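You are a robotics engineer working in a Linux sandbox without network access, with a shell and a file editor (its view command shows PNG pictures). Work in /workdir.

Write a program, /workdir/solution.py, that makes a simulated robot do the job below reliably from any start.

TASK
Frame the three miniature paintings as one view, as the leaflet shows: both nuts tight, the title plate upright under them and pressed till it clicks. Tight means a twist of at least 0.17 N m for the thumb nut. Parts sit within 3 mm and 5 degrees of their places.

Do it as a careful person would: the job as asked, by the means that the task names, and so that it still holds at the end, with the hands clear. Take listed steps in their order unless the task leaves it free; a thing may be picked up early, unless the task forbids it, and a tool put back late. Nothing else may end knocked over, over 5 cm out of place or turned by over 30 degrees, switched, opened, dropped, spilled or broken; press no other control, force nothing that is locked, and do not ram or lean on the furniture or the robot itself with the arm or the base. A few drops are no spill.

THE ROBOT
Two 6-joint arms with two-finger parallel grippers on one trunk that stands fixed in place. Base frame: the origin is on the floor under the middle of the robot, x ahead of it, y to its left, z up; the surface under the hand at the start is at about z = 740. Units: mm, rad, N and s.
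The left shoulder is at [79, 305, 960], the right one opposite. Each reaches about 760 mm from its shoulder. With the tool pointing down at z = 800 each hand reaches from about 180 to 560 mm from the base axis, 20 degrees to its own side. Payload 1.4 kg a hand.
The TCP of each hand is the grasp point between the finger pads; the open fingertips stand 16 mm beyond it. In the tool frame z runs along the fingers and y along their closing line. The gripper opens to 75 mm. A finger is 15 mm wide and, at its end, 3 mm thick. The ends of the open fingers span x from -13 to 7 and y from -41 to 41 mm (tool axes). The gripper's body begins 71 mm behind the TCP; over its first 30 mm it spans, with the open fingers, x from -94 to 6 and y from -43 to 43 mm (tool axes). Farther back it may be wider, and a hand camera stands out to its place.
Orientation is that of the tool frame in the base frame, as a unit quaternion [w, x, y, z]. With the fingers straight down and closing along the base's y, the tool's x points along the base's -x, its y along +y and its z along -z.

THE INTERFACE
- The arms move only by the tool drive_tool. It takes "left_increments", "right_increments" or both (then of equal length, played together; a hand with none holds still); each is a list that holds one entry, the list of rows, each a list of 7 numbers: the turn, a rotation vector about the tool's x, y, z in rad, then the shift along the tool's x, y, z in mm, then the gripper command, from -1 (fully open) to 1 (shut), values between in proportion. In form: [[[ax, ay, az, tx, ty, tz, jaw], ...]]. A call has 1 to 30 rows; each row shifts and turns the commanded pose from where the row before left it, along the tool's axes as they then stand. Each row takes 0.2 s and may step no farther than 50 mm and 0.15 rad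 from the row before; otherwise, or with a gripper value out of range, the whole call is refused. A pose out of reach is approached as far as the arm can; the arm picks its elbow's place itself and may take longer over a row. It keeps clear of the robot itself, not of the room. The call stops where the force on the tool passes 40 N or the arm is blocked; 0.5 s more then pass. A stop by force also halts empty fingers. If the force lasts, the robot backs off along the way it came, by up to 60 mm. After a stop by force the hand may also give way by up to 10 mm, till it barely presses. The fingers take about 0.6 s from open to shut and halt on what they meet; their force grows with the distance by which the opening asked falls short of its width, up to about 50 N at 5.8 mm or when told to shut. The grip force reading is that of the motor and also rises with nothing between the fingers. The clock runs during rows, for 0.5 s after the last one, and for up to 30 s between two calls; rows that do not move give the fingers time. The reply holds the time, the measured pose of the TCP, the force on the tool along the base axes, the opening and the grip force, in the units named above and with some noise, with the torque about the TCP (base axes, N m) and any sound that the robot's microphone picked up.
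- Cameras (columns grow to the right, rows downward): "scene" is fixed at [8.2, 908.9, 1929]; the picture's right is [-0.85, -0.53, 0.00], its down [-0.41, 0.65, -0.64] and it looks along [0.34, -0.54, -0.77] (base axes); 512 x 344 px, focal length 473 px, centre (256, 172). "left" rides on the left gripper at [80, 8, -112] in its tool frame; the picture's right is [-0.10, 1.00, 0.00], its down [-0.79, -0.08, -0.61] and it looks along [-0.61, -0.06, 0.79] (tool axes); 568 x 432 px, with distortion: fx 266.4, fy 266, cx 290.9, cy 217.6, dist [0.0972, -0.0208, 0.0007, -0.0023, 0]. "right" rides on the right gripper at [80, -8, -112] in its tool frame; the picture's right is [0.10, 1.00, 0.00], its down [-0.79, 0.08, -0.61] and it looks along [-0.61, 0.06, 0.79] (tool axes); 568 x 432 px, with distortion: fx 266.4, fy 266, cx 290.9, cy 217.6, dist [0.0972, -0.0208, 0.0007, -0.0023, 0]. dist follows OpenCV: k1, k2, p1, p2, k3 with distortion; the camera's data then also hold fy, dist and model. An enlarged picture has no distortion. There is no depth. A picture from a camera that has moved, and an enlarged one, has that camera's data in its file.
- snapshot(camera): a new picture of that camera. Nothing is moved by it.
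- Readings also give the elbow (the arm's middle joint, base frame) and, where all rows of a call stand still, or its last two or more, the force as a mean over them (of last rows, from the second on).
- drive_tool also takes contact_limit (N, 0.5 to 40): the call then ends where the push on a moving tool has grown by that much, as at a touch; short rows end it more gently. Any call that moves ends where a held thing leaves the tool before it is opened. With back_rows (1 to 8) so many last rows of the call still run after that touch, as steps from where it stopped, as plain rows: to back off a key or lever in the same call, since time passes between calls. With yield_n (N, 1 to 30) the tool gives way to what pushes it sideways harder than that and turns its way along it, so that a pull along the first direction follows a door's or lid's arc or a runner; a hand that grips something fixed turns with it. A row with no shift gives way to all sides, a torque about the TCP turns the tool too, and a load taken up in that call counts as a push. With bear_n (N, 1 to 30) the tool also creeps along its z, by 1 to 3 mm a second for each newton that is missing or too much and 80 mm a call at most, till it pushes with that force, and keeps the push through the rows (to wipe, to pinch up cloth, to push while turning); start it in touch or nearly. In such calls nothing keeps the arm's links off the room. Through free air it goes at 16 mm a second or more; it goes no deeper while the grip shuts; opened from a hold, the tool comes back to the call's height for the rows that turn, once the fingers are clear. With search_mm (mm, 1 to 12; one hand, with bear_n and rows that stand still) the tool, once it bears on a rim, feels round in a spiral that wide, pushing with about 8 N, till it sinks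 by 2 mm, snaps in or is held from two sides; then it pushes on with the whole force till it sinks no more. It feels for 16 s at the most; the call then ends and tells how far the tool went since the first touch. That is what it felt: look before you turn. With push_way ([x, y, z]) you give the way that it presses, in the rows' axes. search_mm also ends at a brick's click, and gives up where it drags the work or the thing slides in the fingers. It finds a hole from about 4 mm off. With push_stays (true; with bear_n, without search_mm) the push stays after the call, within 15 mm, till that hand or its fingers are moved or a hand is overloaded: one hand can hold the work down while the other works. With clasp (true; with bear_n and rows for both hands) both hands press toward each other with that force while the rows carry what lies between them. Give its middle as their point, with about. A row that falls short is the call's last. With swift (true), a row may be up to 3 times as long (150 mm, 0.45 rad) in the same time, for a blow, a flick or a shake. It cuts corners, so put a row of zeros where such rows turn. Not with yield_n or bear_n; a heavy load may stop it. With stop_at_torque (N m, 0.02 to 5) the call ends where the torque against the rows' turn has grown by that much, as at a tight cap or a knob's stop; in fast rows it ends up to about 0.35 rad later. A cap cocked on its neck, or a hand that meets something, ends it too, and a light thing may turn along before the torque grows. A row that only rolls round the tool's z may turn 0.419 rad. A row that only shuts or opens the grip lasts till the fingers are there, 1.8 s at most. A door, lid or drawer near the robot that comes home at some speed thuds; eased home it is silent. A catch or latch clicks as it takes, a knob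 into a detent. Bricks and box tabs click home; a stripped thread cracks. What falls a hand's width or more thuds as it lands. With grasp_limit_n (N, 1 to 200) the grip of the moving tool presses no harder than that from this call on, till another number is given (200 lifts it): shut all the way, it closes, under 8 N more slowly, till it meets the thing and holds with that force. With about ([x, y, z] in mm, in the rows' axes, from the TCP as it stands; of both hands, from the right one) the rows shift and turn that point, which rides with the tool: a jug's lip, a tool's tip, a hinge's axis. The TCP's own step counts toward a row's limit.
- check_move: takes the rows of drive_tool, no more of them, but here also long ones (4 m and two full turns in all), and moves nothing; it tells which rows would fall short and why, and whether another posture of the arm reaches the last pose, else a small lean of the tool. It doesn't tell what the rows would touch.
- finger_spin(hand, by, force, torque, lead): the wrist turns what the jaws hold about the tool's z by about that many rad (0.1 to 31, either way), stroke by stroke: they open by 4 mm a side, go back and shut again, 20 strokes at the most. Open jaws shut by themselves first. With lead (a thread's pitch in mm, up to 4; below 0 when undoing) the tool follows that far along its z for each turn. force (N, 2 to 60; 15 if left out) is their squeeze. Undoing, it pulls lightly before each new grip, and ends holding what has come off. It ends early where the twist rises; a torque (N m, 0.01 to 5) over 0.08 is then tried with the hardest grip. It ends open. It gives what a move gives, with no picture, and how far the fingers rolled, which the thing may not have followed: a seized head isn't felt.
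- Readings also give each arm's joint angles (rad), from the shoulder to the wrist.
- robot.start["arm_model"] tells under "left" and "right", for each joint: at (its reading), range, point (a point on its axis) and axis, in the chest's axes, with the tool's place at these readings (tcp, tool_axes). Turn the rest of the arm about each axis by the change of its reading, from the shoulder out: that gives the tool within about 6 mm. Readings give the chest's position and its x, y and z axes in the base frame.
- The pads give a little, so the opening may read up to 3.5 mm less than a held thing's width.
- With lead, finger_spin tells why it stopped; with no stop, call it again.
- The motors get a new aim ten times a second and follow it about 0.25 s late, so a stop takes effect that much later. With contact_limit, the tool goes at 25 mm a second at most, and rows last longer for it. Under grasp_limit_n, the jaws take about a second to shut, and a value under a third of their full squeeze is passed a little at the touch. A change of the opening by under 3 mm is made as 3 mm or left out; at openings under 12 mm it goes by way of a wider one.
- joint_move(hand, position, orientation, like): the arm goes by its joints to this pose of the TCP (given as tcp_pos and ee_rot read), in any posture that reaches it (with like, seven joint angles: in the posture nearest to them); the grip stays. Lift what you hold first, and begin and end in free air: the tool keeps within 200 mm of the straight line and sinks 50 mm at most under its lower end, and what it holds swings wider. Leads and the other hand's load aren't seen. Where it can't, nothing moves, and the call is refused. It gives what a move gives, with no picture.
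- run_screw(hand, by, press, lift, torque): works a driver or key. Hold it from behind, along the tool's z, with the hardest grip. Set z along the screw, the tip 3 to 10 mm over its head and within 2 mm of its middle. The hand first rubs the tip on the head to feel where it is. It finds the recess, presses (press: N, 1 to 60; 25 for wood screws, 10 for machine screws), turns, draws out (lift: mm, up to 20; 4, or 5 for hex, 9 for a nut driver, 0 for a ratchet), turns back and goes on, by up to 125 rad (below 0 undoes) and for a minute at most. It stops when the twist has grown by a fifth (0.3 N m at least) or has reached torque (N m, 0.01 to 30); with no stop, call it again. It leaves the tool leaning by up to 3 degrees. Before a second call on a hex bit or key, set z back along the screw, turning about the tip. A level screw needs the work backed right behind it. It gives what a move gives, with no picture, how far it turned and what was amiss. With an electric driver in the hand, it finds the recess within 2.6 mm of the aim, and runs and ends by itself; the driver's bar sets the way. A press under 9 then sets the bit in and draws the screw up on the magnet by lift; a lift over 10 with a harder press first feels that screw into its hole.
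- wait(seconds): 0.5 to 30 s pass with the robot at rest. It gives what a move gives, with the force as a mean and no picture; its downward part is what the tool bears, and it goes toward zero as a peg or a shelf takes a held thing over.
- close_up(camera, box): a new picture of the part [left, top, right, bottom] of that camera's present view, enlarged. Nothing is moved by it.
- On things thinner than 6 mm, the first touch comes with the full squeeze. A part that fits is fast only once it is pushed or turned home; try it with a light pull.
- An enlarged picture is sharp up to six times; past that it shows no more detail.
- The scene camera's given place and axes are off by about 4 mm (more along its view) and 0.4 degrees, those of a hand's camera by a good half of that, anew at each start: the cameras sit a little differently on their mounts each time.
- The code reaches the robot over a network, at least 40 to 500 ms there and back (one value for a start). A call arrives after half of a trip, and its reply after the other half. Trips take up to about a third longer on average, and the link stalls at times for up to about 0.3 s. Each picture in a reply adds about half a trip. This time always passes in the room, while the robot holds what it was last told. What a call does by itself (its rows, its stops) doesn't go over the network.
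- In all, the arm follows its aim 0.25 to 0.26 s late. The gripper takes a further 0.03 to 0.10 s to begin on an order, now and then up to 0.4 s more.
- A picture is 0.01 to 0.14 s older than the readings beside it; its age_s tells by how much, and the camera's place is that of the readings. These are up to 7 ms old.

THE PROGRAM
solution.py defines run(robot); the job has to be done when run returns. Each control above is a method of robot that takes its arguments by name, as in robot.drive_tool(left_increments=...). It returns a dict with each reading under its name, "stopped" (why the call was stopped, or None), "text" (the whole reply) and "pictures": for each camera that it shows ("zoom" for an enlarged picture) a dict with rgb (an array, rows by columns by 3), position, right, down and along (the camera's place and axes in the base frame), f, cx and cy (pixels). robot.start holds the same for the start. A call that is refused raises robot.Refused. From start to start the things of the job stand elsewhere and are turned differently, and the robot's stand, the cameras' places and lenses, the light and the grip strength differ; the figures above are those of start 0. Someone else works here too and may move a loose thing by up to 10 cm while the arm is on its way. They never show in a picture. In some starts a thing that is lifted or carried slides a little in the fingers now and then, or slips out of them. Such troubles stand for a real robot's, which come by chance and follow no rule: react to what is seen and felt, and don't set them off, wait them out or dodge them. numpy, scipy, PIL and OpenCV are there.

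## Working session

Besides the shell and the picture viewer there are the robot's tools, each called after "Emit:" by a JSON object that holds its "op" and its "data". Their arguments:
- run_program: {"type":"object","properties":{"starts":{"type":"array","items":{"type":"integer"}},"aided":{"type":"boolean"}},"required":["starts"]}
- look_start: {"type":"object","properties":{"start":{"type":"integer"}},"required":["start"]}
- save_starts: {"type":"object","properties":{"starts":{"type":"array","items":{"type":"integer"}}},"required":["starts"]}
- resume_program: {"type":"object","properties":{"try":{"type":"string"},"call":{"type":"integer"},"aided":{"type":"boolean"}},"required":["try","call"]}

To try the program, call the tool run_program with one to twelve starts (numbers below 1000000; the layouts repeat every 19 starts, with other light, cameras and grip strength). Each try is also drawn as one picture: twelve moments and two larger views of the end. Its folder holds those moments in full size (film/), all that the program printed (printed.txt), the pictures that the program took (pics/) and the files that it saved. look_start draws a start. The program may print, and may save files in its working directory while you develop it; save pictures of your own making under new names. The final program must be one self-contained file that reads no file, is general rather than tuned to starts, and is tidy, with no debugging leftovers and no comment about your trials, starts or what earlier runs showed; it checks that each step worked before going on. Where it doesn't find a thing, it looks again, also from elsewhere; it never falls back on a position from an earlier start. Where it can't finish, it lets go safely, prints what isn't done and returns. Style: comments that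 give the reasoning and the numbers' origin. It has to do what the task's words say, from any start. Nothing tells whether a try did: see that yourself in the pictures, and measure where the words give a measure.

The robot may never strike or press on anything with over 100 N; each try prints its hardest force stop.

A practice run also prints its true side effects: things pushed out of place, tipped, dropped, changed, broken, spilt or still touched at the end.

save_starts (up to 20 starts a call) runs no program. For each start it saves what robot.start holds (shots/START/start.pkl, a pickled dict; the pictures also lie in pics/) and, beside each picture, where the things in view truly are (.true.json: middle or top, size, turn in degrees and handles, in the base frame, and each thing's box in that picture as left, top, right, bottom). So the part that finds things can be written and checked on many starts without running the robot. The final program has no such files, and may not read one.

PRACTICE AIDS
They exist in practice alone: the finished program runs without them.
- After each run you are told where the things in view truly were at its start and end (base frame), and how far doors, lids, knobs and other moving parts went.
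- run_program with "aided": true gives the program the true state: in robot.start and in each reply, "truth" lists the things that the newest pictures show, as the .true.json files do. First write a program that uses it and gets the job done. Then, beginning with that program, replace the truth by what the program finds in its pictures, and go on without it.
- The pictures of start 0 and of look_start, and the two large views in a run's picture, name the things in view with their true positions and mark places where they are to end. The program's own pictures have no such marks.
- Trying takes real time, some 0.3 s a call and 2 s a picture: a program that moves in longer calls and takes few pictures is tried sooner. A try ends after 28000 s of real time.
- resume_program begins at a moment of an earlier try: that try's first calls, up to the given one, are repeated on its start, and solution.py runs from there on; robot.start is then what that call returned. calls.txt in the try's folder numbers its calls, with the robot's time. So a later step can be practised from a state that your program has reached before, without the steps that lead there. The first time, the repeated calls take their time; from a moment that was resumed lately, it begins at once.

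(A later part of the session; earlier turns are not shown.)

```bash
cd /workdir && cat src/e_arm.py src/f_table.py src/g_things.py
```

```text
# ---------------------------------------------------------------------------------------------
# An arm, with a model of how its readings differ from the truth. The world frame is the
# board's: its origin on the table under the board's middle, x to the right, y away from the robot.

TABLE_HEIGHT = 740.0
OFFSETS, SAG, FOOT, MOUNT = slice(0, 6), slice(6, 12), slice(12, 18), slice(18, 24)
# Expected size of the errors. The joints' zero points are off, most at the wrist; joints sag
# (rad per N m); the foot's place is free, as the board defines the frame; the camera sits off.
ERROR_MEAN = np.r_[np.zeros(6), np.array([0, 0.03, 0.03, 0.3, 0.55, 0]) * DEG, np.zeros(12)]
ERROR_SPREAD = np.r_[np.array([0.3, 0.8, 0.8, 3, 3, 3]) * DEG, np.array([1e-3, 0.06, 0.06, 0.25, 0.3, 1e-3]) * DEG,
                     50, 50, 25, 0.3 * DEG, 0.9 * DEG, 5 * DEG, 2.4, 2.4, 2.4, [0.25 * DEG] * 3]
UNEXPLAINED = np.diag([0.5] * 3 + [0.12 * DEG] * 3) ** 2  # what such a model leaves over, at the tool


class Arm:
    def __init__(self, robot, name):
        self.robot, self.name = robot, name
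        start = robot.start
        model = start['arm_model'][name]
        chest = np.array(start['chest position']).round()
        self.foot = shift(*(chest + np.r_[model['point'][0][:2], model['point'][1][2]]))
        self.stand = turn(2, np.pi / 2) @ shift(-500, 0, -TABLE_HEIGHT) @ self.foot  # until the board is found
        self.outward = np.sign(self.foot[1, 3])
        self.take(start)
        self.aim = self.foot @ forward(self.q)  # the commanded pose, from which the rows count
        self.jaw = 75.0
        self.bias = np.zeros(6)  # what the joints are told beyond their aim, against friction and sag
        self.load = None  # the thing in the fingers and the grasp, as last seen
        self.taken = None  # the grasp as it was at first
        self.mount = inv(self.aim) @ View(start['pictures'][name]).pose
        self.errors = ERROR_MEAN.copy()
        self.prior_mean, self.prior_info = ERROR_MEAN.copy(), np.diag(ERROR_SPREAD ** -2)
        self.sightings = []
        self.lens = self.view(start['pictures'][name])  # the plain view, with the open fingers masked
        self.parked = False

    # ----- readings and the error model

    def take(self, reply):
        a, s = reply[self.name + '_joint angles'], -self.outward
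        self.q = np.array([s * a[0], a[1], a[3], a[4], s * (np.pi / 2 - a[5]), -s * a[6]])
        self.opening = reply[self.name + '_opening']
        self.reply = reply

    def tool_at(self, q, errors=None):
        e = self.errors if errors is None else errors
        return self.stand @ twist(e[FOOT]) @ forward(q + e[OFFSETS] + e[SAG] * weight_torques(q))

    def camera_in_tool(self, errors=None):
        return twist((self.errors if errors is None else errors)[MOUNT]) @ self.mount

    @property
    def pose(self):
        return self.tool_at(self.q)

    @property
    def base(self):
        return self.stand @ twist(self.errors[FOOT])

    def joints(self, T):
        """The readings at which the tool is truly at T, or as near as the joints allow."""
        true = inverse(inv(self.base) @ T)[0]
        q = true - self.errors[OFFSETS] - self.errors[SAG] * weight_torques(true)
        q[..., 2] = np.maximum(q[..., 2], FOREARM_BEND + 0.03)  # a straight elbow is singular
        return np.clip(q, JOINT_LOW, JOINT_HIGH)

    def room(self, T):
        """How far poses are from the arm's limits: mm of stretch, a degree of a joint counting as 2."""
        q, stretch = inverse(inv(self.base) @ T)
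        margin = np.minimum(*[np.minimum(v - JOINT_LOW, JOINT_HIGH - v) for v in (q, q - self.errors[OFFSETS])])
        return np.minimum(stretch, 2 * margin.min(-1) / DEG)

    def learn(self, view, fit, pivot):
        """Takes in a fit of the board, which truly lies at the origin, and refits the model."""
        info = np.linalg.inv(np.linalg.inv(fit.info + 1e-4 * np.eye(6)) + UNEXPLAINED)
        self.sightings.append((view.q, inv(fit.pose) @ view.pose, inv(view.pose) @ pivot, np.linalg.cholesky(info)))
        q, cameras, pivots, roots = (np.array(v) for v in zip(*self.sightings))

        def misfit(e):
            off = untwist(inv(cameras @ pivots) @ self.tool_at(q, e) @ self.camera_in_tool(e) @ pivots)
            return np.einsum('nij,ni->nj', roots, off)

        for turn_number in range(4):
            r = misfit(self.errors)
            J = np.stack([misfit(self.errors + d) - r for d in np.diag(ERROR_SPREAD * 1e-4)], -1) / (ERROR_SPREAD * 1e-4)
            # From the second round on, a sighting that disagrees with the rest counts for little.
            trust = 1 / (1 + (turn_number > 0) * (r * r).sum(1) / 30)
            self.errors = self.errors - np.linalg.solve(
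                np.einsum('n,nia,nib->ab', trust, J, J) + self.prior_info,
                np.einsum('n,nia,ni->a', trust, J, r) + self.prior_info @ (self.errors - self.prior_mean))
        self.misfit = length(misfit(self.errors))

    def fit_fingers(self, view):
        """Measures how the camera sits on the gripper from where the open fingers show."""
        fingers, tool = Shape([Solid(h, 'finger') for h in finger_hulls(view.opening)[:4]]), self.tool_at(view.q)
        fits = [refine([view], fingers, tool, ERROR_SPREAD[MOUNT], start=guess, reaches=(10, 6, 4, 3))
                for guess in search(view, fingers, tool, planar(9, 0.5), keep=2, blur=3)]
        fit = max(fits, key=lambda f: f.score, default=Fit(tool))
        show_fit(fit, 'fingers')  #dev
        if fit.score < 0.25:
            return False
        self.errors[MOUNT] = self.prior_mean[MOUNT] = untwist(inv(fit.pose) @ tool)
        known = np.linalg.inv(fit.info + self.prior_info[MOUNT, MOUNT]) + np.diag([0.4] * 3 + [0] * 3) ** 2
        self.prior_info[MOUNT, MOUNT] = np.linalg.inv(known)
        return True

    # ----- pictures

    def place(self, view):
        view.pose = self.tool_at(view.q) @ self.camera_in_tool()
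        return view

    def view(self, picture, masked=True):
        view = View(picture)
        self.q = view.q = inverse(inv(self.foot) @ view.pose @ inv(self.mount))[0]
        view.arm, view.opening = self, self.opening
        if masked:
            to_camera = inv(self.camera_in_tool())
            view.hide([apply(to_camera, h) for h in finger_hulls(self.opening) + [GRIPPER_BODY]], 2 + view.f / 90)
        note_view(view)  #dev
        return self.place(view)

    def snapshot(self):
        return self.view(self.robot.snapshot(camera=self.name)['pictures'][self.name])

    def close_up(self, points, most=4.0, masked=True):
        """An enlarged picture of the part of the view that holds these points."""
        size = np.array([self.lens.width, self.lens.height], float)
        uv = np.clip(self.lens.pixels(apply(inv(self.pose @ self.camera_in_tool()), points)), 0, size)
        half = size / 2 * np.clip(((np.ptp(uv, axis=0) + 24) / size).max(), 1 / most, 0.8)
        middle = np.clip((uv.min(0) + uv.max(0)) / 2, half, size - half)
        reply = self.robot.close_up(camera=self.name, box=np.r_[middle - half, middle + half].tolist())
        return self.view(reply['pictures']['zoom'], masked)

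    # ----- motion

    def send(self, aims, jaws=None, **options):
        """Drives through commanded poses, one to a row. Returns why it stopped early, or None."""
        jaws = np.full(len(aims), self.jaw) if jaws is None else jaws
        self.parked = False
        aims = np.concatenate([[self.aim], aims])
        steps = untwist(inv(aims[:-1]) @ aims[1:])
        counts = (np.maximum(length(steps[:, :3]) / 49, length(steps[:, 3:]) / 0.147) + 1).astype(int)  # a row's limits
        aims = np.concatenate([a @ twist(np.arange(1, n + 1)[:, None] / n * step) for a, step, n in zip(aims, steps, counts)])
        jaws = np.repeat(jaws, counts)
        for i in range(0, len(aims), 30):
            part = aims[i:i + 30]
            steps = untwist(inv(np.concatenate([[self.aim], part[:-1]])) @ part)
            rows = np.c_[steps[:, 3:], steps[:, :3], 1 - np.clip(jaws[i:i + 30], 0, 75) / 37.5]
            self.take(self.robot.drive_tool(**{self.name + '_increments': [rows.tolist()]}, **options))
            self.aim, self.jaw = part[-1], jaws[i:i + 30][-1]
            note_call(self, rows, options)  #dev
            short = re.search(r'out of reach.*short by ([\d.]+) mm', self.reply['text'])
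            trouble = self.reply['stopped'] or (short and float(short[1]) > 4 and short[0])
            if trouble:  # the next rows then count from where the arm got to
                self.aim, self.bias = self.foot @ forward(self.q), np.zeros(6)
                return trouble
        return None

    def follow(self, path, speed=40.0, jaw=None, rest=0, **options):
        """Drives through a list of joint readings, `speed` mm a row at most, easing in and out."""
        path = np.vstack([inverse(inv(self.foot) @ self.aim)[0], path])
        path = np.vstack([np.linspace(a, b, int(abs(b - a).max() / 0.03) + 1, endpoint=False)
                          for a, b in zip(path, path[1:])] + [path[-1]])
        poses = forward(path)
        steps = untwist(inv(poses[:-1]) @ poses[1:])
        # 350 mm to the radian keeps a row's turn under the limit of 0.15 rad at any speed used.
        way = np.r_[0, np.cumsum(np.maximum(length(steps[:, :3]), 350 * length(steps[:, 3:])) + 1e-9)]
        count = int(way[-1] / speed + 0.999) + 2 * (way[-1] > speed)
        pace = np.minimum(np.minimum(np.arange(count) + 1, count - np.arange(count)), 3) if count else np.ones(1)
        marks = np.r_[np.cumsum(pace) / pace.sum() * way[-1], [way[-1]] * rest]
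        aims = self.foot @ forward(np.stack([np.interp(marks, way, v) for v in path.T], -1))
        return self.send(aims, None if jaw is None else np.full(len(aims), float(jaw)), **options)

    @property
    def target(self):
        """The true pose that the arm was last sent to."""
        return self.tool_at(inverse(inv(self.foot) @ self.aim)[0] - self.bias)

    def within_reach(self, T):
        """Poses that are too far out, drawn in toward the arm's foot."""
        for _ in range(2):
            short = np.maximum(3 - inverse(inv(self.base) @ T)[1], 0)
            way = unit((self.base[:3, 3] - T[..., :3, 3]) * [1, 1, 0]) * short[..., None]
            T = shift(way[..., 0], way[..., 1]) @ T
        return T

    def glide(self, *poses, speed=12.0, **options):
        """Moves in straight lines through true poses."""
        path = [a @ twist(np.linspace(0, 1, 9)[1:, None] * untwist(inv(a) @ b)) for a, b in zip((self.target,) + poses, poses)]
        return self.follow(self.joints(np.concatenate(path)) + self.bias, speed, **options)

    def miss(self, T, points):
        """How far points of the tool are from where they are at T: the most sideways, and each in height."""
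        off = apply(self.pose, points) - apply(T, points)
        return length(off[:, :2]).max(), off[:, 2]

    def arrive(self, T, within, points=((0, 0, 10),), tries=4):
        """Comes down to T until these points of the tool are within so much, sideways and in height.
        Joints stick and then jump, so small nudges do not work. Coming down anew each time, they
        trail alike each time, and a further descent has none of them to turn round."""
        for attempt in range(tries):
            if self.glide(shift(z=10) @ T, T, speed=5):
                return False
            aside, up = self.miss(T, points)
            say('arrive', (apply(self.pose, points) - apply(T, points)).mean(0), '%.1f' % aside)  #dev
            if aside < within[0] and abs(up.mean()) < within[1]:
                return True
            if attempt + 1 < tries:
                self.bias = np.clip(self.bias + (0.7 if attempt else 1) * (self.joints(T) - self.q), -2 * DEG, 2 * DEG)
        return False

    def push(self, T, force, point=(0, 0, 10), sway=0.0):
        """Pushes straight down with a point of a tool that is held up at T, swaying by so many mm.
        Merely aiming lower would push outward, too, by half as much and more, and that jams."""
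        q, angle = self.joints(T), np.arange(12) * np.pi / 3
        lean = force_torques(q, point, self.base[:3, :3].T @ -UP * force) / STIFFNESS
        circle = shift(sway * np.cos(angle), sway * np.sin(angle)) @ T @ turn(2, sway / 250 * np.cos(angle * 1.5))
        path = np.vstack([q + lean / 2] + [self.joints(circle) + lean] * (sway > 0) + [q + lean] * 2)
        return self.send(self.foot @ forward(path + self.bias))

    def relax(self):
        """Stops pushing, so that the hand stays where it is when it lets go."""
        self.follow([self.q + self.bias / 2])

    def grip(self, opening, **options):
        """Opens or shuts the fingers; a row that does only this lasts until they are there."""
        self.send(self.aim[None], np.array([float(opening)]), **options)
# ---------------------------------------------------------------------------------------------
# A map of the table's colours, from any number of views, in which things are looked for.

# Each colour's log-chroma less the table's in the same picture: middle (u, v) and spread (u, v).
# v runs from blue to yellow; u runs from green to red, sheared so that sun and shade share it.
COLOURS = dict(table=(0, 0, 0.04, 0.09), card=(0.16, 0, 0.035, 0.08), wood=(0.18, 0.21, 0.035, 0.08),
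               rail=(0.27, 0.23, 0.045, 0.13), brass=(0.11, 0.5, 0.05, 0.14), yellow=(-0.03, 0.9, 0.08, 0.28),
               blue=(-0.03, -0.6, 0.08, 0.22), green=(-0.34, 0.1, 0.11, 0.11))
COLOUR = {name: i for i, name in enumerate(COLOURS)}
TABLE_CHROMA = np.array([-0.16, 0.03])  # before a camera's colour cast, which adds up to 0.1


def shear(rgb):
    return log_colour(rgb) @ (CHROMA @ [[1, 0], [-0.3, 1]]).astype(np.float32)


def colour_shares(view, rgb):
    """How much each of these colours from a view belongs to each entry of COLOURS."""
    if view.table_chroma is None:
        all_over = shear(view.image[::4, ::4][view.free[::4, ::4] > 0])
        view.table_chroma = TABLE_CHROMA
        for spread in (0.06, 0.12), (0.04, 0.08), (0.03, 0.06):
            weight = np.exp(-0.5 * (((all_over - view.table_chroma) / spread) ** 2).sum(1))
            view.table_chroma = (weight @ all_over + 30 * view.table_chroma) / (weight.sum() + 30)
    table = np.array(list(COLOURS.values()), np.float32)
    off = (((shear(rgb) - view.table_chroma.astype(np.float32))[..., None, :] - table[:, :2]) / table[:, 2:]) ** 2
    share = np.exp(-0.5 * off.sum(-1))
    share[rgb.min(-1) > 245] = np.eye(len(COLOURS))[COLOUR['card']]  # glare has no colour cast
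    return share / (share.sum(-1, keepdims=True) + 0.01)


class TableMap:
    CELL = 2.5

    def __init__(self, views, middle=(0, 50), reach=(800, 470), height=12.0):
        self.origin = np.subtract(middle, reach)
        x, y = np.meshgrid(*(o + np.arange(0, 2 * r, self.CELL) for o, r in zip(self.origin, reach)))
        self.places = np.stack([x, y, 0 * x + height], -1)
        self.weight, shares = np.zeros(x.shape, np.float32), np.zeros(x.shape + (len(COLOURS),), np.float32)
        for view in views:
            ray = self.places - view.pose[:3, 3]
            steep = -ray[..., 2] / length(ray)
            uv = view.project(self.places)
            seen = view.shows(uv) & (steep > 0.3) & (unit(ray) @ view.pose[:3, 2] > 0.5)
            # Steep and near views count most: in slanting ones a thing's height smears it.
            weight = (steep ** 3 * np.minimum(view.f / length(ray), 1.2))[seen] ** 2
            shares[seen] += weight[:, None] * colour_shares(view, view.sample(uv)[seen])
            self.weight[seen] += weight
        self.seen = (self.weight > 0).astype(np.float32)
        self.shares = shares / (self.weight[..., None] + 1e-12)

    def share(self, *names):
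        return sum(self.shares[..., COLOUR[n]] for n in names)

    def covered(self, shape, T, margin=0.0):
        local = apply(inv(T), self.places)[..., :2]
        return ((local > shape.low[:2] - margin) & (local < shape.high[:2] + margin)).all(-1)

    def match(self, inside, ground, size, angles, keep=2, back=np.inf):
        """Scores and poses of rectangles that are `inside` within and have `ground` around them,
        up to `back` along their own y."""
        wide = (int(min(size) / self.CELL) + 24,) * 2
        rows, columns = np.nonzero((cv2.blur(inside, (3, 3)) > 0.4) & (cv2.blur(ground, wide) > 0.15))
        if not len(rows):
            return []
        crop = np.s_[max(rows.min() - 20, 0):rows.max() + 20, max(columns.min() - 20, 0):columns.max() + 20]
        half = int((np.hypot(*size) / 2 + 24) / self.CELL)
        x, y = np.meshgrid(*[np.arange(-half, half + 1) * self.CELL] * 2)
        best, best_angle = np.zeros(inside[crop].shape, np.float32), np.zeros(inside[crop].shape)

        def mean(values, mask):
            # What has not been seen counts as a third of a miss.
            kernel = (mask / mask.sum()).astype(np.float32)
            total, seen = (cv2.filter2D(v[crop], -1, kernel, borderType=cv2.BORDER_CONSTANT) for v in (values, self.seen))
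            return total / (seen + (1 - seen) / 3)

        for angle in angles:
            c, s = np.cos(angle), np.sin(angle)
            out = np.maximum(abs(c * x + s * y) - size[0] / 2, abs(c * y - s * x) - size[1] / 2)
            around = (out > 8) & (out < 20) & (c * y - s * x < back)
            score = mean(inside, out < 0) * np.minimum(mean(ground, around) / 0.9, 1.05)
            best_angle[score > best] = angle
            best = np.maximum(best, score)
        found, places = [], self.places[crop]
        for _ in range(keep):
            k = np.unravel_index(best.argmax(), best.shape)
            found.append((best[k], shift(*places[k][:2]) @ turn(2, best_angle[k])))
            local = abs(apply(inv(found[-1][1]), places)[..., :2])
            best[(local < np.array(size) * [0.8, 0.9]).all(-1)] = 0
        return found
# ---------------------------------------------------------------------------------------------
# The parts, and how they are told apart and located in pictures.

HALF_TURN = turn(2, np.pi)
ON_TABLE = [8, 8, 1.0, 0.006, 0.006, 0.15]  # how far off a thing seen in the map may be, along its six axes


# How a part is handled: its width; the opening to come down with; how high over its underside the
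# fingertips end; how far down its sides they have to reach; the number of ways round; places
# along its x, the best first, counted away from the camera; how far over its seat it meets
# what guides it; and the x of the points that have to be right for that.
Grip = namedtuple('Grip', 'width open floor bite spins spots final_spots entry guides')
PAINTING_GRIP = Grip(50, 62, 4, 5, 2, (0, -12, 12, -22, 22), (0, -12, 12), BLOCK_TOP - BOARD_TOP, (-25, 25))
# A long rail is put on with one of its holes in the camera's view, which ends 85 mm from the pads.
LONG_GRIP = Grip(22, 34, 4, 5, 2, (0, -30, 30, -60, 60, -90, 90, -115, 115), (-70, -85), DOWEL_TOP - BOARD_TOP, (-STUD_X, STUD_X))
SHORT_GRIP = Grip(22, 34, 4, 5, 2, (0, -18, 18, -34, 34, -52, 52), (0, -18, 18, -34), STUD_TOP - BOARD_TOP, (-30, 30))
NUT_GRIP = Grip(24, 36, 3.5, 4, 24, (0,), (0,), STUD_TOP - BOARD_TOP - RAIL_HEIGHT, (0,))
PLATE_GRIP = Grip(15, 27, 4.5, 2.5, 2, (0, -12, 12), (0, -8, 8), 6, (-17, 17))


class Thing:
    """colours and size: how it shows in the map. goal: its place in the frame, if it has one.
    alike: the turns about z that change nothing about it."""

    def __init__(self, name, shape, colours, size, grip=None, goal=None, alike=(0.0,)):
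        self.name, self.shape, self.colours, self.size, self.grip, self.goal = name, shape, colours, size, grip, goal
        self.alike = turn(2, np.array(alike))
        self.pose, self.placed = None, False
        self.failures = []  # the arms and tool poses with which it could not be taken

    def grudge(self, arm, tools):
        """A cost on tool poses like those that have failed."""
        return sum(4 * np.exp(-(length(untwist(inv(T) @ tools) / ([50] * 3 + [0.4] * 3))) ** 2)
                   for failed, T in self.failures if failed is arm)


def all_things():
    """In the order in which they are looked for: small brass ones last, as others show brass, too."""
    both_ways, seat, top = (0, np.pi), shift(z=BOARD_TOP), shift(z=BOARD_TOP + RAIL_HEIGHT)
    sides = ('left', -STUD_X), ('right', STUD_X)
    things = [Thing(name, shape, ('rail', 'brass'), (302, 26), LONG_GRIP, seat @ shift(0, y), both_ways)
              for name, shape, y in (('plain rail', PLAIN_RAIL, DOWEL_Y), ('marked rail', MARKED_RAIL, -DOWEL_Y))]
    things += [Thing(colours[0] + ' painting', PAINTINGS[colours[0]], colours, (70, 50), PAINTING_GRIP, seat @ shift(x))
               for colours, x in ((('yellow', 'brass'), -BLOCK_X), (('blue',), 0), (('green',), BLOCK_X))]
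    things += [Thing('rest', REST_AND_PLATE, ('wood', 'brass'), (70, 42))]
    things += [Thing(side + ' rail', SHORT_RAIL, ('rail',), (130, 24), SHORT_GRIP, seat @ shift(x) @ turn(2, np.pi / 2), both_ways)
               for side, x in sides]
    things += [Thing(side + ' nut', NUT, ('brass',), (22, 22), NUT_GRIP, top @ shift(x))
               for side, x in sides]
    things += [Thing('plate', PLATE, ('brass',), (48, 15), PLATE_GRIP, top @ shift(0, -DOWEL_Y, -6))]
    return {thing.name: thing for thing in things}


def best_views(views, shape, T, count):
    """The views that show the most of a shape's outline."""
    near = [v for v in views if v.shows(v.project(apply(T, shape.corners))).any()]
    return sorted(near, key=lambda v: -len(Outline(v, shape, T, (), 6).uv))[:count]


def colours_at(views, points):
    """Log-colours (rows, columns, 3) of upward faces at these points, and how well each was seen."""
    total, weight = np.zeros(points.shape), np.zeros(points.shape[:2]) + 1e-9
    for view in views:
        ray, uv = view.pose[:3, 3] - points, view.project(points)
        rgb = view.sample(uv)
        w = view.shows(uv) * (view.f * ray[..., 2] / length(ray) ** 2) ** 2 * np.where(rgb.max(-1) > 252, 0.1, 1)
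        total, weight = total + w[..., None] * log_colour(rgb), weight + w
    return total / weight[..., None], weight


def patch_colour(views, T, xs, ys, z):
    colours, weight = colours_at(views, apply(T, np.stack(np.broadcast_arrays(xs, np.c_[ys], z), -1)))
    return (colours * weight[..., None]).sum((0, 1)) / weight.sum() if weight.max() > 1e-6 else np.full(3, np.nan)


def label_contrast(views, T):
    """How much bluer than its brown a long rail is in the middle, where the marked one is white."""
    middle, beside = (patch_colour(views, T, xs, [-3, 0, 3], RAIL_HEIGHT) for xs in ([-6, -3, 0, 3, 6], [-45, -35, 35, 45]))
    return np.nan_to_num((middle - beside) @ [-1, 0, 1])


def sky_up(views, thing, T):
    """Above 0 if a painting's strip along its +y edge is the paler one, as each one's sky is."""
    top, bottom = (patch_colour(views, T, np.arange(-30, 31, 3), k * np.arange(15, 23), 16) for k in (1, -1))
    return np.nan_to_num((bottom - top) @ CHROMA @ unit(TINT[PAINT[thing.colours[0]]]))


def find_leaflet(views):
    table = TableMap(views, (0, 200), (500, 220), 3)
    white = table.share('card') * ~table.covered(BOARD, np.eye(4), 8)
    # Its white lower margin lies close above the table; behind that, the map shows its front smeared out.
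    for score, T in table.match(white, table.share('table'), (420, 24), np.arange(-44, 45, 2) * DEG, 1, back=0):
        if score > 0.5:
            return refine(views, LEAFLET, T @ shift(0, -10), [6, 6, 0.3, 0.003, 0.003, 0.02], reaches=(12, 6), gap=12).pose
    return None


def locate(thing, views, table, others):
    """The fit of a thing on the table where the map shows one like it, apart from the other bodies."""
    taken = np.any([table.covered(shape, T, 5) for shape, T in others], axis=0)
    inside, ground = table.share(*thing.colours) * ~taken, np.maximum(table.share('table'), taken * table.seen)
    step = min(14.0 / thing.size[0], 0.13)
    fits = []
    for score, T in table.match(inside, ground, thing.size, np.arange(0, 0.1 if thing.shape is NUT else np.pi, step)):
        seen = best_views(views, thing.shape, T, 3) if score > 0.3 else []
        for T in [T, T @ HALF_TURN][:1 + (thing.shape is PAINTINGS['green'])] if seen else []:
            for start in search(seen[0], thing.shape, T, planar(12, 1.5, np.linspace(-1.5, 1.5, 7) * step), keep=2):
                fits.append(refine(seen, thing.shape, T, ON_TABLE, start=start, reaches=(8, 5, 3)))
                fits[-1].map_score = score  #dev
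    apart = [f for f in fits if taken[table.covered(thing.shape, f.pose)].mean() < 0.3]
    return max(apart, key=lambda f: f.score, default=Fit(None))


def fit_near(view, shape, T, others, slack, spread=ON_TABLE, pivot=None):
    """The fit of a shape that is up to `slack` mm from T across the pivot's z."""
    shown = Outline(view, shape, T, others, 10).points
    if len(shown) < 5:
        return Fit(T)
    scale = view.f / length(apply(inv(view.pose) @ T, shown)).mean()  # pixels to the mm
    step = max(slack / 7, 2 / scale)
    angles = np.arange(-3, 4) * min(step / length(shown - shown.mean(0)).max(), spread[5] / 2) if shape is not NUT else (0.0,)
    middle = (T if pivot is None else pivot).copy()
    middle[:3, 3] = apply(T, shown.mean(0))
    starts = search(view, shape, T, planar(slack, step, angles), others, middle, 2, max(step * scale * 0.7, 2)) + [T]
    reaches = np.geomspace(max(2 * scale, 1.5 * step * scale, 6), 3, 4).round()
    return max((refine([view], shape, T, spread, others, pivot, start, reaches) for start in starts), key=lambda f: f.support)
```

```bash
cd /workdir && cat src/h_plan.py src/i_bench.py
```

```text
# ---------------------------------------------------------------------------------------------
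# Planning: where to grip, with which arm, and where to set a thing down in between.

PAD = shift(1, 0, 10)  # the middle of the pads' ends, which do the gripping, in the tool's frame


def hand_points(opening):
    """Points on the hand, in the tool's frame, and the distance that each is to keep."""
    table, points = np.array(FINGER[::-1], float), []
    for z in 16, 9, 2, -6, -18, -31, -45, -64:
        back, front, inner, outer = (np.interp(z, table[:, 0], table[:, k]) for k in range(1, 5))
        points += [(x, side * (opening / 2 + y), z, 1 + (16 - z) / 16) for x in np.linspace(back, front, 3 + (z < 0))
                   for y in (inner, outer)[z > -10:] for side in (-1, 1)]
    points += [(x, y, z, 8) for x in (-94, -60, -26, 7) for y in (-43, 0, 43) for z in (-70, -101)]
    points += [(x, y, z, 12) for x, z in ((64, -124), (97, -99), (111, -117), (78, -143)) for y in (-29, 0, 29)]  # the camera
    points += [(40, 0, -125, 26), (-44, 0, -135, 46), (-44, 0, -190, 46)]  # its bracket and the wrist
    return np.array(points)[:, :3], np.array(points)[:, 3]


def skin(shape):
    """Points on a shape's lower and upper edges, no more than 12 mm apart."""
    low, high = shape.low, shape.high
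    x, y, z = grid(np.linspace(low[0], high[0], int((high[0] - low[0]) / 12) + 2),
                   np.linspace(low[1], high[1], int((high[1] - low[1]) / 12) + 2), (low[2], high[2]))
    return np.stack([x, y, z], -1)


def clearance(points, keep, bodies, table=True):
    """For each set of points (sets, n, 3): the least of their distances from anything, less `keep`.
    It is exact up to 40 mm."""
    keep = np.broadcast_to(keep, points.shape[:-1])
    gaps = np.minimum(points[..., 2] - keep if table else np.full(keep.shape, 40.0), 40)
    for shape, T in bodies:
        corners = apply(T, shape.corners)
        reach = (keep + 40)[..., None]
        near = ((points > corners.min(0) - reach) & (points < corners.max(0) + reach)).all(-1)
        for middle, half in shape.blocks if near.any() else ():
            out = abs(apply(inv(T @ middle), points[near])) - half
            gaps[near] = np.minimum(gaps[near], length(np.maximum(out, 0)) + np.minimum(out.max(-1), 0) - keep[near])
    return gaps.min(-1)


def hand_clearance(tools, opening, bodies):
    points, keep = hand_points(opening)
    return clearance(apply(tools, points), keep, bodies)


def strain(arm, tools):
    """A cost that grows as tool poses, and those 25 mm above them, come near the arm's limits."""
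    room = np.minimum(arm.room(tools), arm.room(shift(z=25) @ tools))
    return np.where(room > 4, 3 * np.exp(-np.maximum(room - 4, 0) / 10), np.inf)


def ease(arm, tools, opening, bodies):
    """The cost of coming down on each of these tool poses, infinite where that cannot be done."""
    cost = strain(arm, tools)
    can = np.isfinite(cost)
    if can.any():
        gap = np.min([hand_clearance(shift(z=z) @ tools[can], opening, bodies) for z in (0, 20)], axis=0)
        cost[can] += np.where(gap > 0, 0.5 * np.exp(-np.maximum(gap, 0) / 2), np.inf)
    return cost


def grasps(thing, final):
    """Tool poses in a thing's frame, closing along its y, and what each costs.
    Lean is about the closing line, camera down if above 0; cant is across it, and pinches the
    thing on the slant, so it is the last resort. A final grasp is one fit for the assembly."""
    spots = thing.grip.final_spots if final else thing.grip.spots
    spin, x, lean, cant = grid(np.arange(thing.grip.spins) * 2 * np.pi / thing.grip.spins, spots,
                               np.arange(-40, 56, 5) * DEG, np.array([0, -8, 8, -16, 16, -24, 24]) * DEG)
    G = turn(2, spin) @ shift(x) @ turn(1, -lean) @ turn(0, cant) @ DOWN @ inv(PAD)
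    tips = [(x, side * y, 16) for x in FINGER[0][1:3] for side in (-1, 1) for y in [thing.grip.open / 2 + FINGER[0][4]]]
    G[:, 2, 3] += thing.grip.floor - apply(G, tips)[..., 2].min(-1)
    bite = thing.shape.high[2] - apply(G, [(1, side * thing.grip.width / 2, 16) for side in (-1, 1)])[..., 2].max(-1)
    G[:, 2, 3] += (cant != 0) * np.maximum(bite - 5.5, 0)  # a deep pinch on the slant would roll the thing square
    cost = (lean / 0.7) ** 2 + abs(cant) / 0.08 + ((x - spots[0]) / 70) ** 2
    good = bite > thing.grip.bite
    return G[good], cost[good] * (1.0 if final else 0.6)


def squared(grasp):
    """The grasp once the squeeze has rolled the thing's sides flat against the pads."""
    pads = grasp @ PAD
    roll = np.cross(pads[:3, 1], [0, np.sign(pads[1, 1]), 0])
    return shift(*pads[:3, 3]) @ twist(np.r_[0, 0, 0, roll]) @ shift(*-pads[:3, 3]) @ grasp


def strokes(arm, nut, bodies):
    """For each lean of the hand, the longest clockwise stroke that an arm can give a nut on its stud:
    the cost, the grasp, the nut's pose at the stroke's start, and the angle."""
    G, cost = grasps(nut, True)
    plain = (abs(G[:, 1, 1]) > 0.9999) & (G[:, 1, 1] > 0)
    step = 6 * DEG
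    poses = nut.goal @ turn(2, -step * np.arange(120))
    found = []
    for grasp, lean_cost in zip(G[plain], cost[plain]):
        tools = poses @ grasp
        free = np.isfinite(ease(arm, tools, nut.grip.open, bodies)) & (arm.room(tools) > 10)
        run, longest, end = 0, 0, 0
        for k in range(len(free)):
            run = (run + 1) * free[k]
            longest, end = max((longest, end), (run, k))
        if longest > 8:
            span = (longest - 1) * step
            found.append((4 / span + lean_cost, grasp, poses[end - longest + 1], span))
    return sorted(found, key=lambda v: v[0])


def endings(arm, thing, bodies):
    """The ways for an arm to put a thing in: arrays of costs, grasps and the thing's poses."""
    if thing.shape is NUT:  # it has to be given its first turn before it is let go
        spins = turn(2, np.arange(thing.grip.spins) * 2 * np.pi / thing.grip.spins)
        found = [(np.full(len(spins), cost), spins @ grasp, start @ inv(spins)) for cost, grasp, start, _ in strokes(arm, thing, bodies)]
    else:
        G, cost = grasps(thing, True)
        found = [(cost + ease(arm, goal @ G, thing.grip.open, bodies + [(thing.shape, goal)]), G, np.broadcast_to(goal, G.shape))
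                 for goal in thing.goal @ thing.alike]
    return [np.concatenate(v) for v in zip(*found)] or [np.zeros(0), np.zeros((0, 4, 4)), np.zeros((0, 4, 4))]


class Move:
    """An arm takes a thing by a grasp and sets it down at a pose."""

    def __init__(self, cost=np.inf, arm=None, grasp=None, to=None, final=False):
        self.cost, self.arm, self.grasp, self.to, self.final = cost, arm, grasp, to, final


def plan(arms, thing, bodies):
    """The next move for a thing: straight into the frame, or to a spot on the table from which
    an arm can take it there more easily. It has no arm if the thing cannot be gripped."""
    here, grip = bodies + [(thing.shape, thing.pose)], thing.grip
    best, last, first = Move(), [], []
    for arm in arms:
        putting, G, goals = endings(arm, thing, bodies)
        can = np.isfinite(putting)
        if can.any():
            putting, G, goals = putting[can], G[can], goals[can]
            total = putting + ease(arm, thing.pose @ G, grip.open, here) + thing.grudge(arm, thing.pose @ G)
            k = total.argmin()
            if total[k] < best.cost:
                best = Move(total[k], arm, G[k], goals[k], True)
            last += [(putting[k], arm, G[k]) for k in np.argsort(putting)[:16 * grip.spins:grip.spins]]
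        G, cost = grasps(thing, False)
        taking = cost + ease(arm, thing.pose @ G, grip.open, here) + thing.grudge(arm, thing.pose @ G)
        first += [(taking[k], arm, G[k]) for k in np.argsort(taking)[:120:4] if np.isfinite(taking[k])]
    last, first = sorted(last, key=lambda v: v[0])[:24], sorted(first, key=lambda v: v[0])[:40]
    detour = 2.5
    if not (first and last) or best.cost < first[0][0] + last[0][0] + detour + 0.5:
        return best

    x, y, angle = grid(np.arange(-480, 481, 30), np.arange(-290, 60, 25), np.arange(0, 2 * np.pi, np.pi / 9))
    spots = shift(x, y) @ turn(2, angle)
    gap = clearance(apply(spots, skin(thing.shape)), 0, bodies, table=False)
    spots, cost = spots[gap > 14], detour + np.exp((14 - gap[gap > 14]) / 10)
    cost += length(spots[:, :3, 3] - thing.pose[:3, 3]) / 2000
    stages = [np.array([c + strain(arm, spots @ G) for c, arm, G in options]) for options in (first, last)]
    cost += stages[0].min(0) + stages[1].min(0)
    order = np.argsort(cost)
    for some in np.array_split(order[cost[order] < best.cost][:3000], 10):
        for options, stage in zip((first, last), stages):
            G = np.array([G for _, _, G in options])[stage[:, some].argmin(0)]
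            if len(some):
                cost[some[hand_clearance(spots[some] @ G, grip.open + 6, bodies) < 0.3]] = np.inf
        if np.isfinite(cost[some]).any():
            k = some[cost[some].argmin()]
            return Move(cost[k], *first[stages[0][:, k].argmin()][1:], spots[k])
    return best


def hooks(thing, side, bearing):
    """Tool poses, in a thing's frame, with the shut fingertips just over its edge at this side
    (an angle) and the hand leaning toward `bearing`; and what each costs."""
    top = thing.shape.high[2]
    across = abs(np.sin(side)) > 0.5 or thing.shape is NUT
    half, spots = (thing.shape.high[1], thing.grip.spots) if across else (thing.shape.high[0], (0,))
    x, over, aside, lean, roll = grid(spots, (11, 8, 5), np.array([0, -20, 20]) * DEG, np.arange(20, 71, 5) * DEG,
                                      np.array([0, -40, 40, -60, 60, -75, 75, -90, 90, -105, 105]) * DEG)
    R = turn(2, bearing - side + aside) @ turn(1, -lean) @ turn(2, roll) @ DOWN
    edges = np.array([[(row[k], sign * row[4], row[0]) for k in (1, 2) for sign in (-1, 1)] for row in FINGER[:2]])
    points = apply(R, np.linspace(*edges, 15).reshape(-1, 3))
    points -= np.take_along_axis(points, points[..., 2:].argmin(1)[:, None], 1)  # from the lowest corner on
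    resting = np.where(points[..., 0] + over[:, None] < 0, top - points[..., 2], 3).max(1)
    R = shift(*-apply(R, edges[0].mean(0)).T) @ R
    corners = apply(R, edges[0])
    corner = np.take_along_axis(corners, corners[..., 2:].argmin(1)[:, None], 1)[:, 0]
    tools = turn(2, side) @ shift(half + over - corner[:, 0], x - corner[:, 1] / 2, resting - corner[:, 2]) @ R
    depth = top - resting
    cost = 6 / np.maximum(depth, 0.1) + (x / 60) ** 2 + (11 - over) / 6 + abs(aside)
    return tools[depth > 1], cost[depth > 1]


def plan_drag(arms, thing, bodies):
    """For a thing too far off to grip: how to hook it and where to draw it. The fingers' backs
    are no grippier than the table, so pressing on its top would not do."""
    best = Move()
    G, grasp_cost = grasps(thing, False)
    G, grasp_cost = G[grasp_cost < 1.5], grasp_cost[grasp_cost < 1.5]
    at_first = clearance(apply(thing.pose[None], skin(thing.shape)), 0, bodies, False)[0]
    for arm in arms:
        foot = apply(inv(thing.pose), arm.base[:3, 3])
        bearing = np.arctan2(-foot[1], -foot[0])
        sides = bearing + np.array([0, -0.6, 0.6]) if thing.shape is NUT else np.arange(4) * np.pi / 2
        for side in sides[np.cos(sides - bearing) > 0.3]:
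            tools, cost = hooks(thing, side, bearing)
            cost += ease(arm, thing.pose @ tools, 0, bodies + [(thing.shape, shift(z=-8) @ thing.pose)])
            if not np.isfinite(cost).any():
                continue
            off, far = grid(np.arange(-30, 31, 15) * DEG, np.arange(30, 170, 12))
            way = heading(thing.pose) + side + off
            ends = shift(-far * np.cos(way), -far * np.sin(way)) @ thing.pose
            gap = np.minimum.accumulate(clearance(apply(ends, skin(thing.shape)), 0, bodies, False).reshape(5, -1), 1).ravel()
            then = np.array([min((grasp_cost + strain(a, end @ G)).min() for a in arms) for end in ends])
            then = np.minimum(then, length(ends[:, :2, 3] - arm.base[:2, 3]) / 40) + far / 100 + 2 * abs(off) + 2 * np.exp(-gap / 8)
            then[gap < min(at_first - 1, 5)] = np.inf
            for total, i, k in sorted((cost[i] + then[k], i, k) for i in np.argsort(cost)[:12] for k in np.argsort(then)[:12]):
                if total >= best.cost:
                    break
                sweep = shift(*(np.linspace(0.1, 1, 10)[:, None] * (ends[k] - thing.pose)[:3, 3]).T) @ thing.pose @ tools[i]
                if np.isfinite(strain(arm, sweep)).all() and hand_clearance(sweep, 0, bodies).min() > 0:
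                    best = Move(total, arm, tools[i], ends[k])
    return best


def route(arm, goal, bodies):
    """Joint readings that lead to a tool pose clear of everything, with a load kept level; or None."""
    q = np.array([arm.q, arm.joints(goal)])
    frames = arm.tool_at(np.linspace(*q, int(abs(q[1] - q[0]).max() / 0.06) + 3))
    points, keep = hand_points(max(arm.opening, arm.jaw))
    grasp = np.eye(4)
    if arm.load:
        thing, grasp = arm.load
        extra = apply(inv(grasp), skin(thing.shape))
        points, keep = np.vstack([points, extra]), np.r_[keep, np.full(len(extra), 2.0)]
        frames = frames @ inv(grasp)
        frames[1:-1, :3, :3] = turn(2, heading(frames[1:-1]))[:, :3, :3]
    frames[:, 2, 3] = np.linspace(frames[0, 2, 3], frames[-1, 2, 3], len(frames))
    tools = frames[[0] * 6 + list(range(len(frames))) + [-1] * 6] @ grasp
    share = np.r_[np.arange(6) / 6, np.ones(len(frames)), np.arange(6)[::-1] / 6][:, None]
    inward = unit((arm.base[:3, 3] - tools[:, :3, 3]) * [1, 1, 0])
    # Detours rise, or draw in toward the arm's foot, before they travel; low ones come first, as a load may slip out.
    best, best_path = -6, None
    for lift, pull in sorted(itertools.product((0, 20, 45, 80, 130), (0, 40, 90, 150, 220)), key=lambda v: 2.5 * v[0] + v[1]):
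        path = arm.joints(arm.within_reach(shift(*(share * (lift * UP + pull * inward)).T) @ tools))
        path[[0, -1]] = q
        places = apply(arm.tool_at(path), points)
        gap = clearance(places, keep, bodies)
        way = np.r_[0, np.cumsum(length(np.diff(places, axis=0)).max(1))]
        spare = (gap - np.minimum(np.minimum(gap[0] + way / 8, gap[-1] + (way[-1] - way) / 8) - 2, 12)).min()
        if spare > best and abs(np.diff(path, axis=0)).max() < 0.6:
            best, best_path = spare, path
            if spare >= 0:
                break
    say('route', lift, pull, '%.1f' % best)  #dev
    return best_path


def vantage(arm, points, bodies, rolls=(0, -45, 45, -90, 90)):
    """The tool pose from which the arm's camera sees these points best, or None."""
    middle = points.mean(0)
    out = middle - arm.base[:3, 3]
    lean, roll, row, far = grid(np.arange(-20, 51, 10) * DEG, np.array(rolls) * DEG, (-0.45, -0.25, 0), (150, 190, 240, 300, 380))
    R = turn(2, np.arctan2(out[1], out[0])) @ turn(1, -lean) @ turn(2, roll) @ DOWN
    seen = apply(R @ arm.camera_in_tool() @ shift(0, row * far, far), (0, 0, 0))
    tools = shift(*(middle - seen).T) @ R
    cameras = tools @ arm.camera_in_tool()
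    ray = cameras[:, None, :3, 3] - points
    shown = arm.lens.shows(arm.lens.pixels(apply(inv(cameras), points)))
    worth = (shown * np.sqrt(np.maximum(ray[..., 2], 0)) / length(ray)).mean(1) * shown.mean(1) ** 2
    worth *= (arm.room(tools) > 10) & (hand_clearance(tools, 75, bodies) > 20)
    return tools[worth.argmax()] if worth.max() > 0 else None
# ---------------------------------------------------------------------------------------------
# The bench: what is known of it, how the arms get about on it and how they look at it.

class Setback(Exception):
    """A step did not come out as meant; it may be tried again."""


# Survey poses, from an arm's foot: bearing (degrees, outward), distance, height, lean (degrees).
# At that height the hand passes over the parts, and at that distance it stays short of the leaflet.
PARK = (55, 240, 20, -5)
SURVEY = [(40, 420, 0, 22), (8, 420, 0, 22), (-25, 420, 0, 22), (-55, 400, 0, 15), (-50, 250, 20, -5), (0, 250, 20, -5)]
SECOND_SURVEY = [(60, 400, 0, 15), (25, 340, 20, 25), (-10, 440, 0, 30), (-40, 440, 0, 30), (-70, 340, 20, 15), (-25, 280, 20, 5)]
HERE = np.eye(4)


class Bench:
    def __init__(self, robot):
        self.arms = [Arm(robot, name) for name in ('left', 'right')]
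        self.things = all_things()
        self.leaflet = None

    def bodies(self, *but):
        """All that is known to stand or lie on the table, but for these things."""
        fixed = [(BOARD, HERE)] + [(LEAFLET, self.leaflet)] * (self.leaflet is not None)
        return fixed + [(t.shape, t.pose) for t in self.things.values() if t.pose is not None and t not in but]

    def obstacles(self, *but):
        arm = self.arms[0]
        return self.bodies(*but) + [(SHELF, arm.base @ inv(arm.foot))]

    # ----- getting about

    @staticmethod
    def station(arm, bearing, distance, height, lean):
        return arm.base @ turn(2, bearing * DEG * arm.outward) @ shift(distance, 0, height) @ turn(1, -lean * DEG) @ DOWN

    def park(self, arm):
        if not arm.parked:
            self.go(arm, self.station(arm, *PARK))
            arm.parked = True

    def go(self, arm, goal, jaw=None):
        arm.jaw = arm.jaw if jaw is None else jaw
        path = route(arm, goal, self.obstacles(*(arm.load or ())[:1]))
        if path is None:
            raise Setback('no free way for the %s arm' % arm.name)
        arm.bias = np.zeros(6)
        trouble = arm.follow(path, 32 if arm.load else 46, rest=1)
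        if trouble:
            raise Setback('the %s arm was stopped: %s' % (arm.name, trouble))

    def travel(self, arm, goal, jaw=None):
        """One arm works at a time; the other waits out of its way."""
        self.park(self.arms[arm is self.arms[0]])
        self.go(arm, goal, jaw)

    # ----- the first look round

    def sweep(self, arm, stations):
        views = []
        for station in stations:
            self.travel(arm, self.station(arm, *station), 75)
            views.append(arm.snapshot())
        return views

    def sight_board(self, arm, view, wide):
        """Fits the board in a view and lets the arm's model learn from it."""
        tool, others = arm.tool_at(arm.place(view).q), self.bodies()[1:]
        zoom = view.f / arm.lens.f
        starts = search(view, BOARD, HERE, planar(24, 3, np.arange(-6, 7, 2) * DEG), blur=3 * zoom) if wide else [HERE]
        reaches = np.geomspace(20 * zoom, 3, 5).round()
        fit = max((refine([view], BOARD, HERE, [15] * 3 + [0.07] * 3, others, tool, start, reaches) for start in starts),
                  key=lambda f: f.support, default=Fit(HERE))
        show_fit(fit, 'board')  #dev
        say('sight', '%.2f %d' % (fit.score, fit.support), pp(fit.pose))  #dev
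        if fit.score > 0.35 and fit.support > 40:
            arm.learn(view, fit, tool)

    def find_board(self, arm, views):
        """Sets the arm's frame by the board."""
        table, stand, errors = TableMap([arm.place(v) for v in views], (50, 0), (550, 300), 8), arm.stand, arm.errors.copy()
        for score, T in table.match(table.share('card', 'wood'), table.share('table'), (342, 170), np.arange(-24, 25, 4) * DEG, 3):
            arm.stand, arm.errors, arm.sightings = inv(T) @ stand, errors.copy(), []
            for view in best_views([arm.place(v) for v in views], BOARD, HERE, 5):
                self.sight_board(arm, view, len(arm.sightings) < 2)
            say('board %.2f' % score, len(arm.sightings), pp(arm.foot @ inv(arm.base)))  #dev
            if len(arm.sightings) >= 2 and np.sort(arm.misfit)[1] < 5:
                return True
        arm.stand, arm.errors, arm.sightings = stand, errors, []
        return False

    def board_views(self, arm):
        """Close views of the board. With the hand rolled far both ways, they tell the wrist's errors apart."""
        near_end = np.clip(arm.base[0, 3] / 2, -90, 90)
        points = np.stack(grid(near_end + np.arange(-90, 91, 30), np.arange(-80, 81, 40), [BOARD_TOP]), -1)
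        for rolls in (-70, -90), (-20, 0, 20), (70, 90):
            pose = vantage(arm, points, self.obstacles(), rolls)
            if pose is not None:
                self.travel(arm, arm.within_reach(shift(z=max((90 if arm.sightings else 120) - pose[2, 3], 0)) @ pose))
                yield arm.close_up(points, 1.5)

    def survey(self):
        """Finds the board with each hand's camera, then the leaflet, then the parts."""
        views = {}
        for arm in self.arms:
            views[arm] = self.sweep(arm, SURVEY)
            if not arm.fit_fingers(arm.close_up(apply(arm.pose, np.concatenate(finger_hulls(75)[::3])), masked=False)):
                arm.fit_fingers(arm.view(views[arm][1].picture, masked=False))
            self.park(arm)
        found = [arm for arm in self.arms if self.find_board(arm, views[arm])]
        for arm in self.arms:
            if not found:
                views[arm] += self.sweep(arm, SECOND_SURVEY)
                found = [arm] * self.find_board(arm, views[arm])
        if not found:
            raise Setback('the board was not found')
        for arm in self.arms:
            if arm not in found:
                arm.stand = found[0].base @ inv(found[0].foot) @ arm.foot
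        self.leaflet = find_leaflet([arm.place(v) for arm in found for v in views[arm]])
        if self.leaflet is None:
            raise Setback('the leaflet was not found')
        for arm in self.arms[::-1]:
            for view in self.board_views(arm):
                views[arm].append(view)
                if arm in found:
                    self.sight_board(arm, view, True)
            if arm not in found and not self.find_board(arm, views[arm]):
                raise Setback('the %s camera did not find the board' % arm.name)
            say('misfit', arm.misfit)  #dev
        views = [arm.place(v) for arm in self.arms for v in views[arm]]
        self.leaflet = refine(views, LEAFLET, self.leaflet, [6, 6, 0.3, 0.003, 0.003, 0.02], gap=12).pose
        self.find(self.things.values(), views)

    def find(self, things, views, middle=(0, 50), reach=(720, 470)):
        """Looks for things in a map made from these views."""
        for view in views:
            view.hide([apply(inv(view.arm.place(view).pose) @ self.leaflet, LEAFLET.solids[0].points)], 2)
        table, plate = TableMap(views, middle, reach), self.things['plate']
        for thing in things:
            thing.pose = None
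        for thing in things:
            if thing is plate and self.things['rest'].pose is not None:
                thing.pose = self.things['rest'].pose @ ON_REST
                continue
            fit = locate(thing, views, table, self.bodies())
            say('find', thing.name, '%.2f' % fit.score, fit.pose is not None and pp(fit.pose))  #dev
            if fit.score > 0.25:
                thing.pose = fit.pose
                if thing.grip is PAINTING_GRIP and sky_up(views, thing, fit.pose) < 0:
                    thing.pose = fit.pose @ HALF_TURN
        plain, marked = self.things['plain rail'], self.things['marked rail']
        if plain.pose is not None and label_contrast(views, plain.pose) > (0.15 if marked.pose is None else label_contrast(views, marked.pose)):
            plain.pose, marked.pose = marked.pose, plain.pose

    def look(self, arm, thing, slack):
        """Fits a thing, which should be near the fingers, in a close picture."""
        spots = apply(thing.pose, skin(thing.shape))
        spots = spots[length(spots - apply(arm.pose, (0, 0, 30))) < 130]
        if not len(spots):
            return Fit(thing.pose), None
        view = arm.close_up(np.concatenate([spots + d for d in np.vstack([np.eye(3)[:2], -np.eye(3)[:2]]) * (slack + 2)]))
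        fit = fit_near(view, thing.shape, thing.pose, self.bodies(thing), slack, [8, 8, 3, 0.01, 0.01, 0.15])
        show_fit(fit, thing.name)  #dev
        say('look', thing.name, '%.2f %d' % (fit.score, fit.support), pp(inv(thing.pose) @ fit.pose))  #dev
        return fit, view
```

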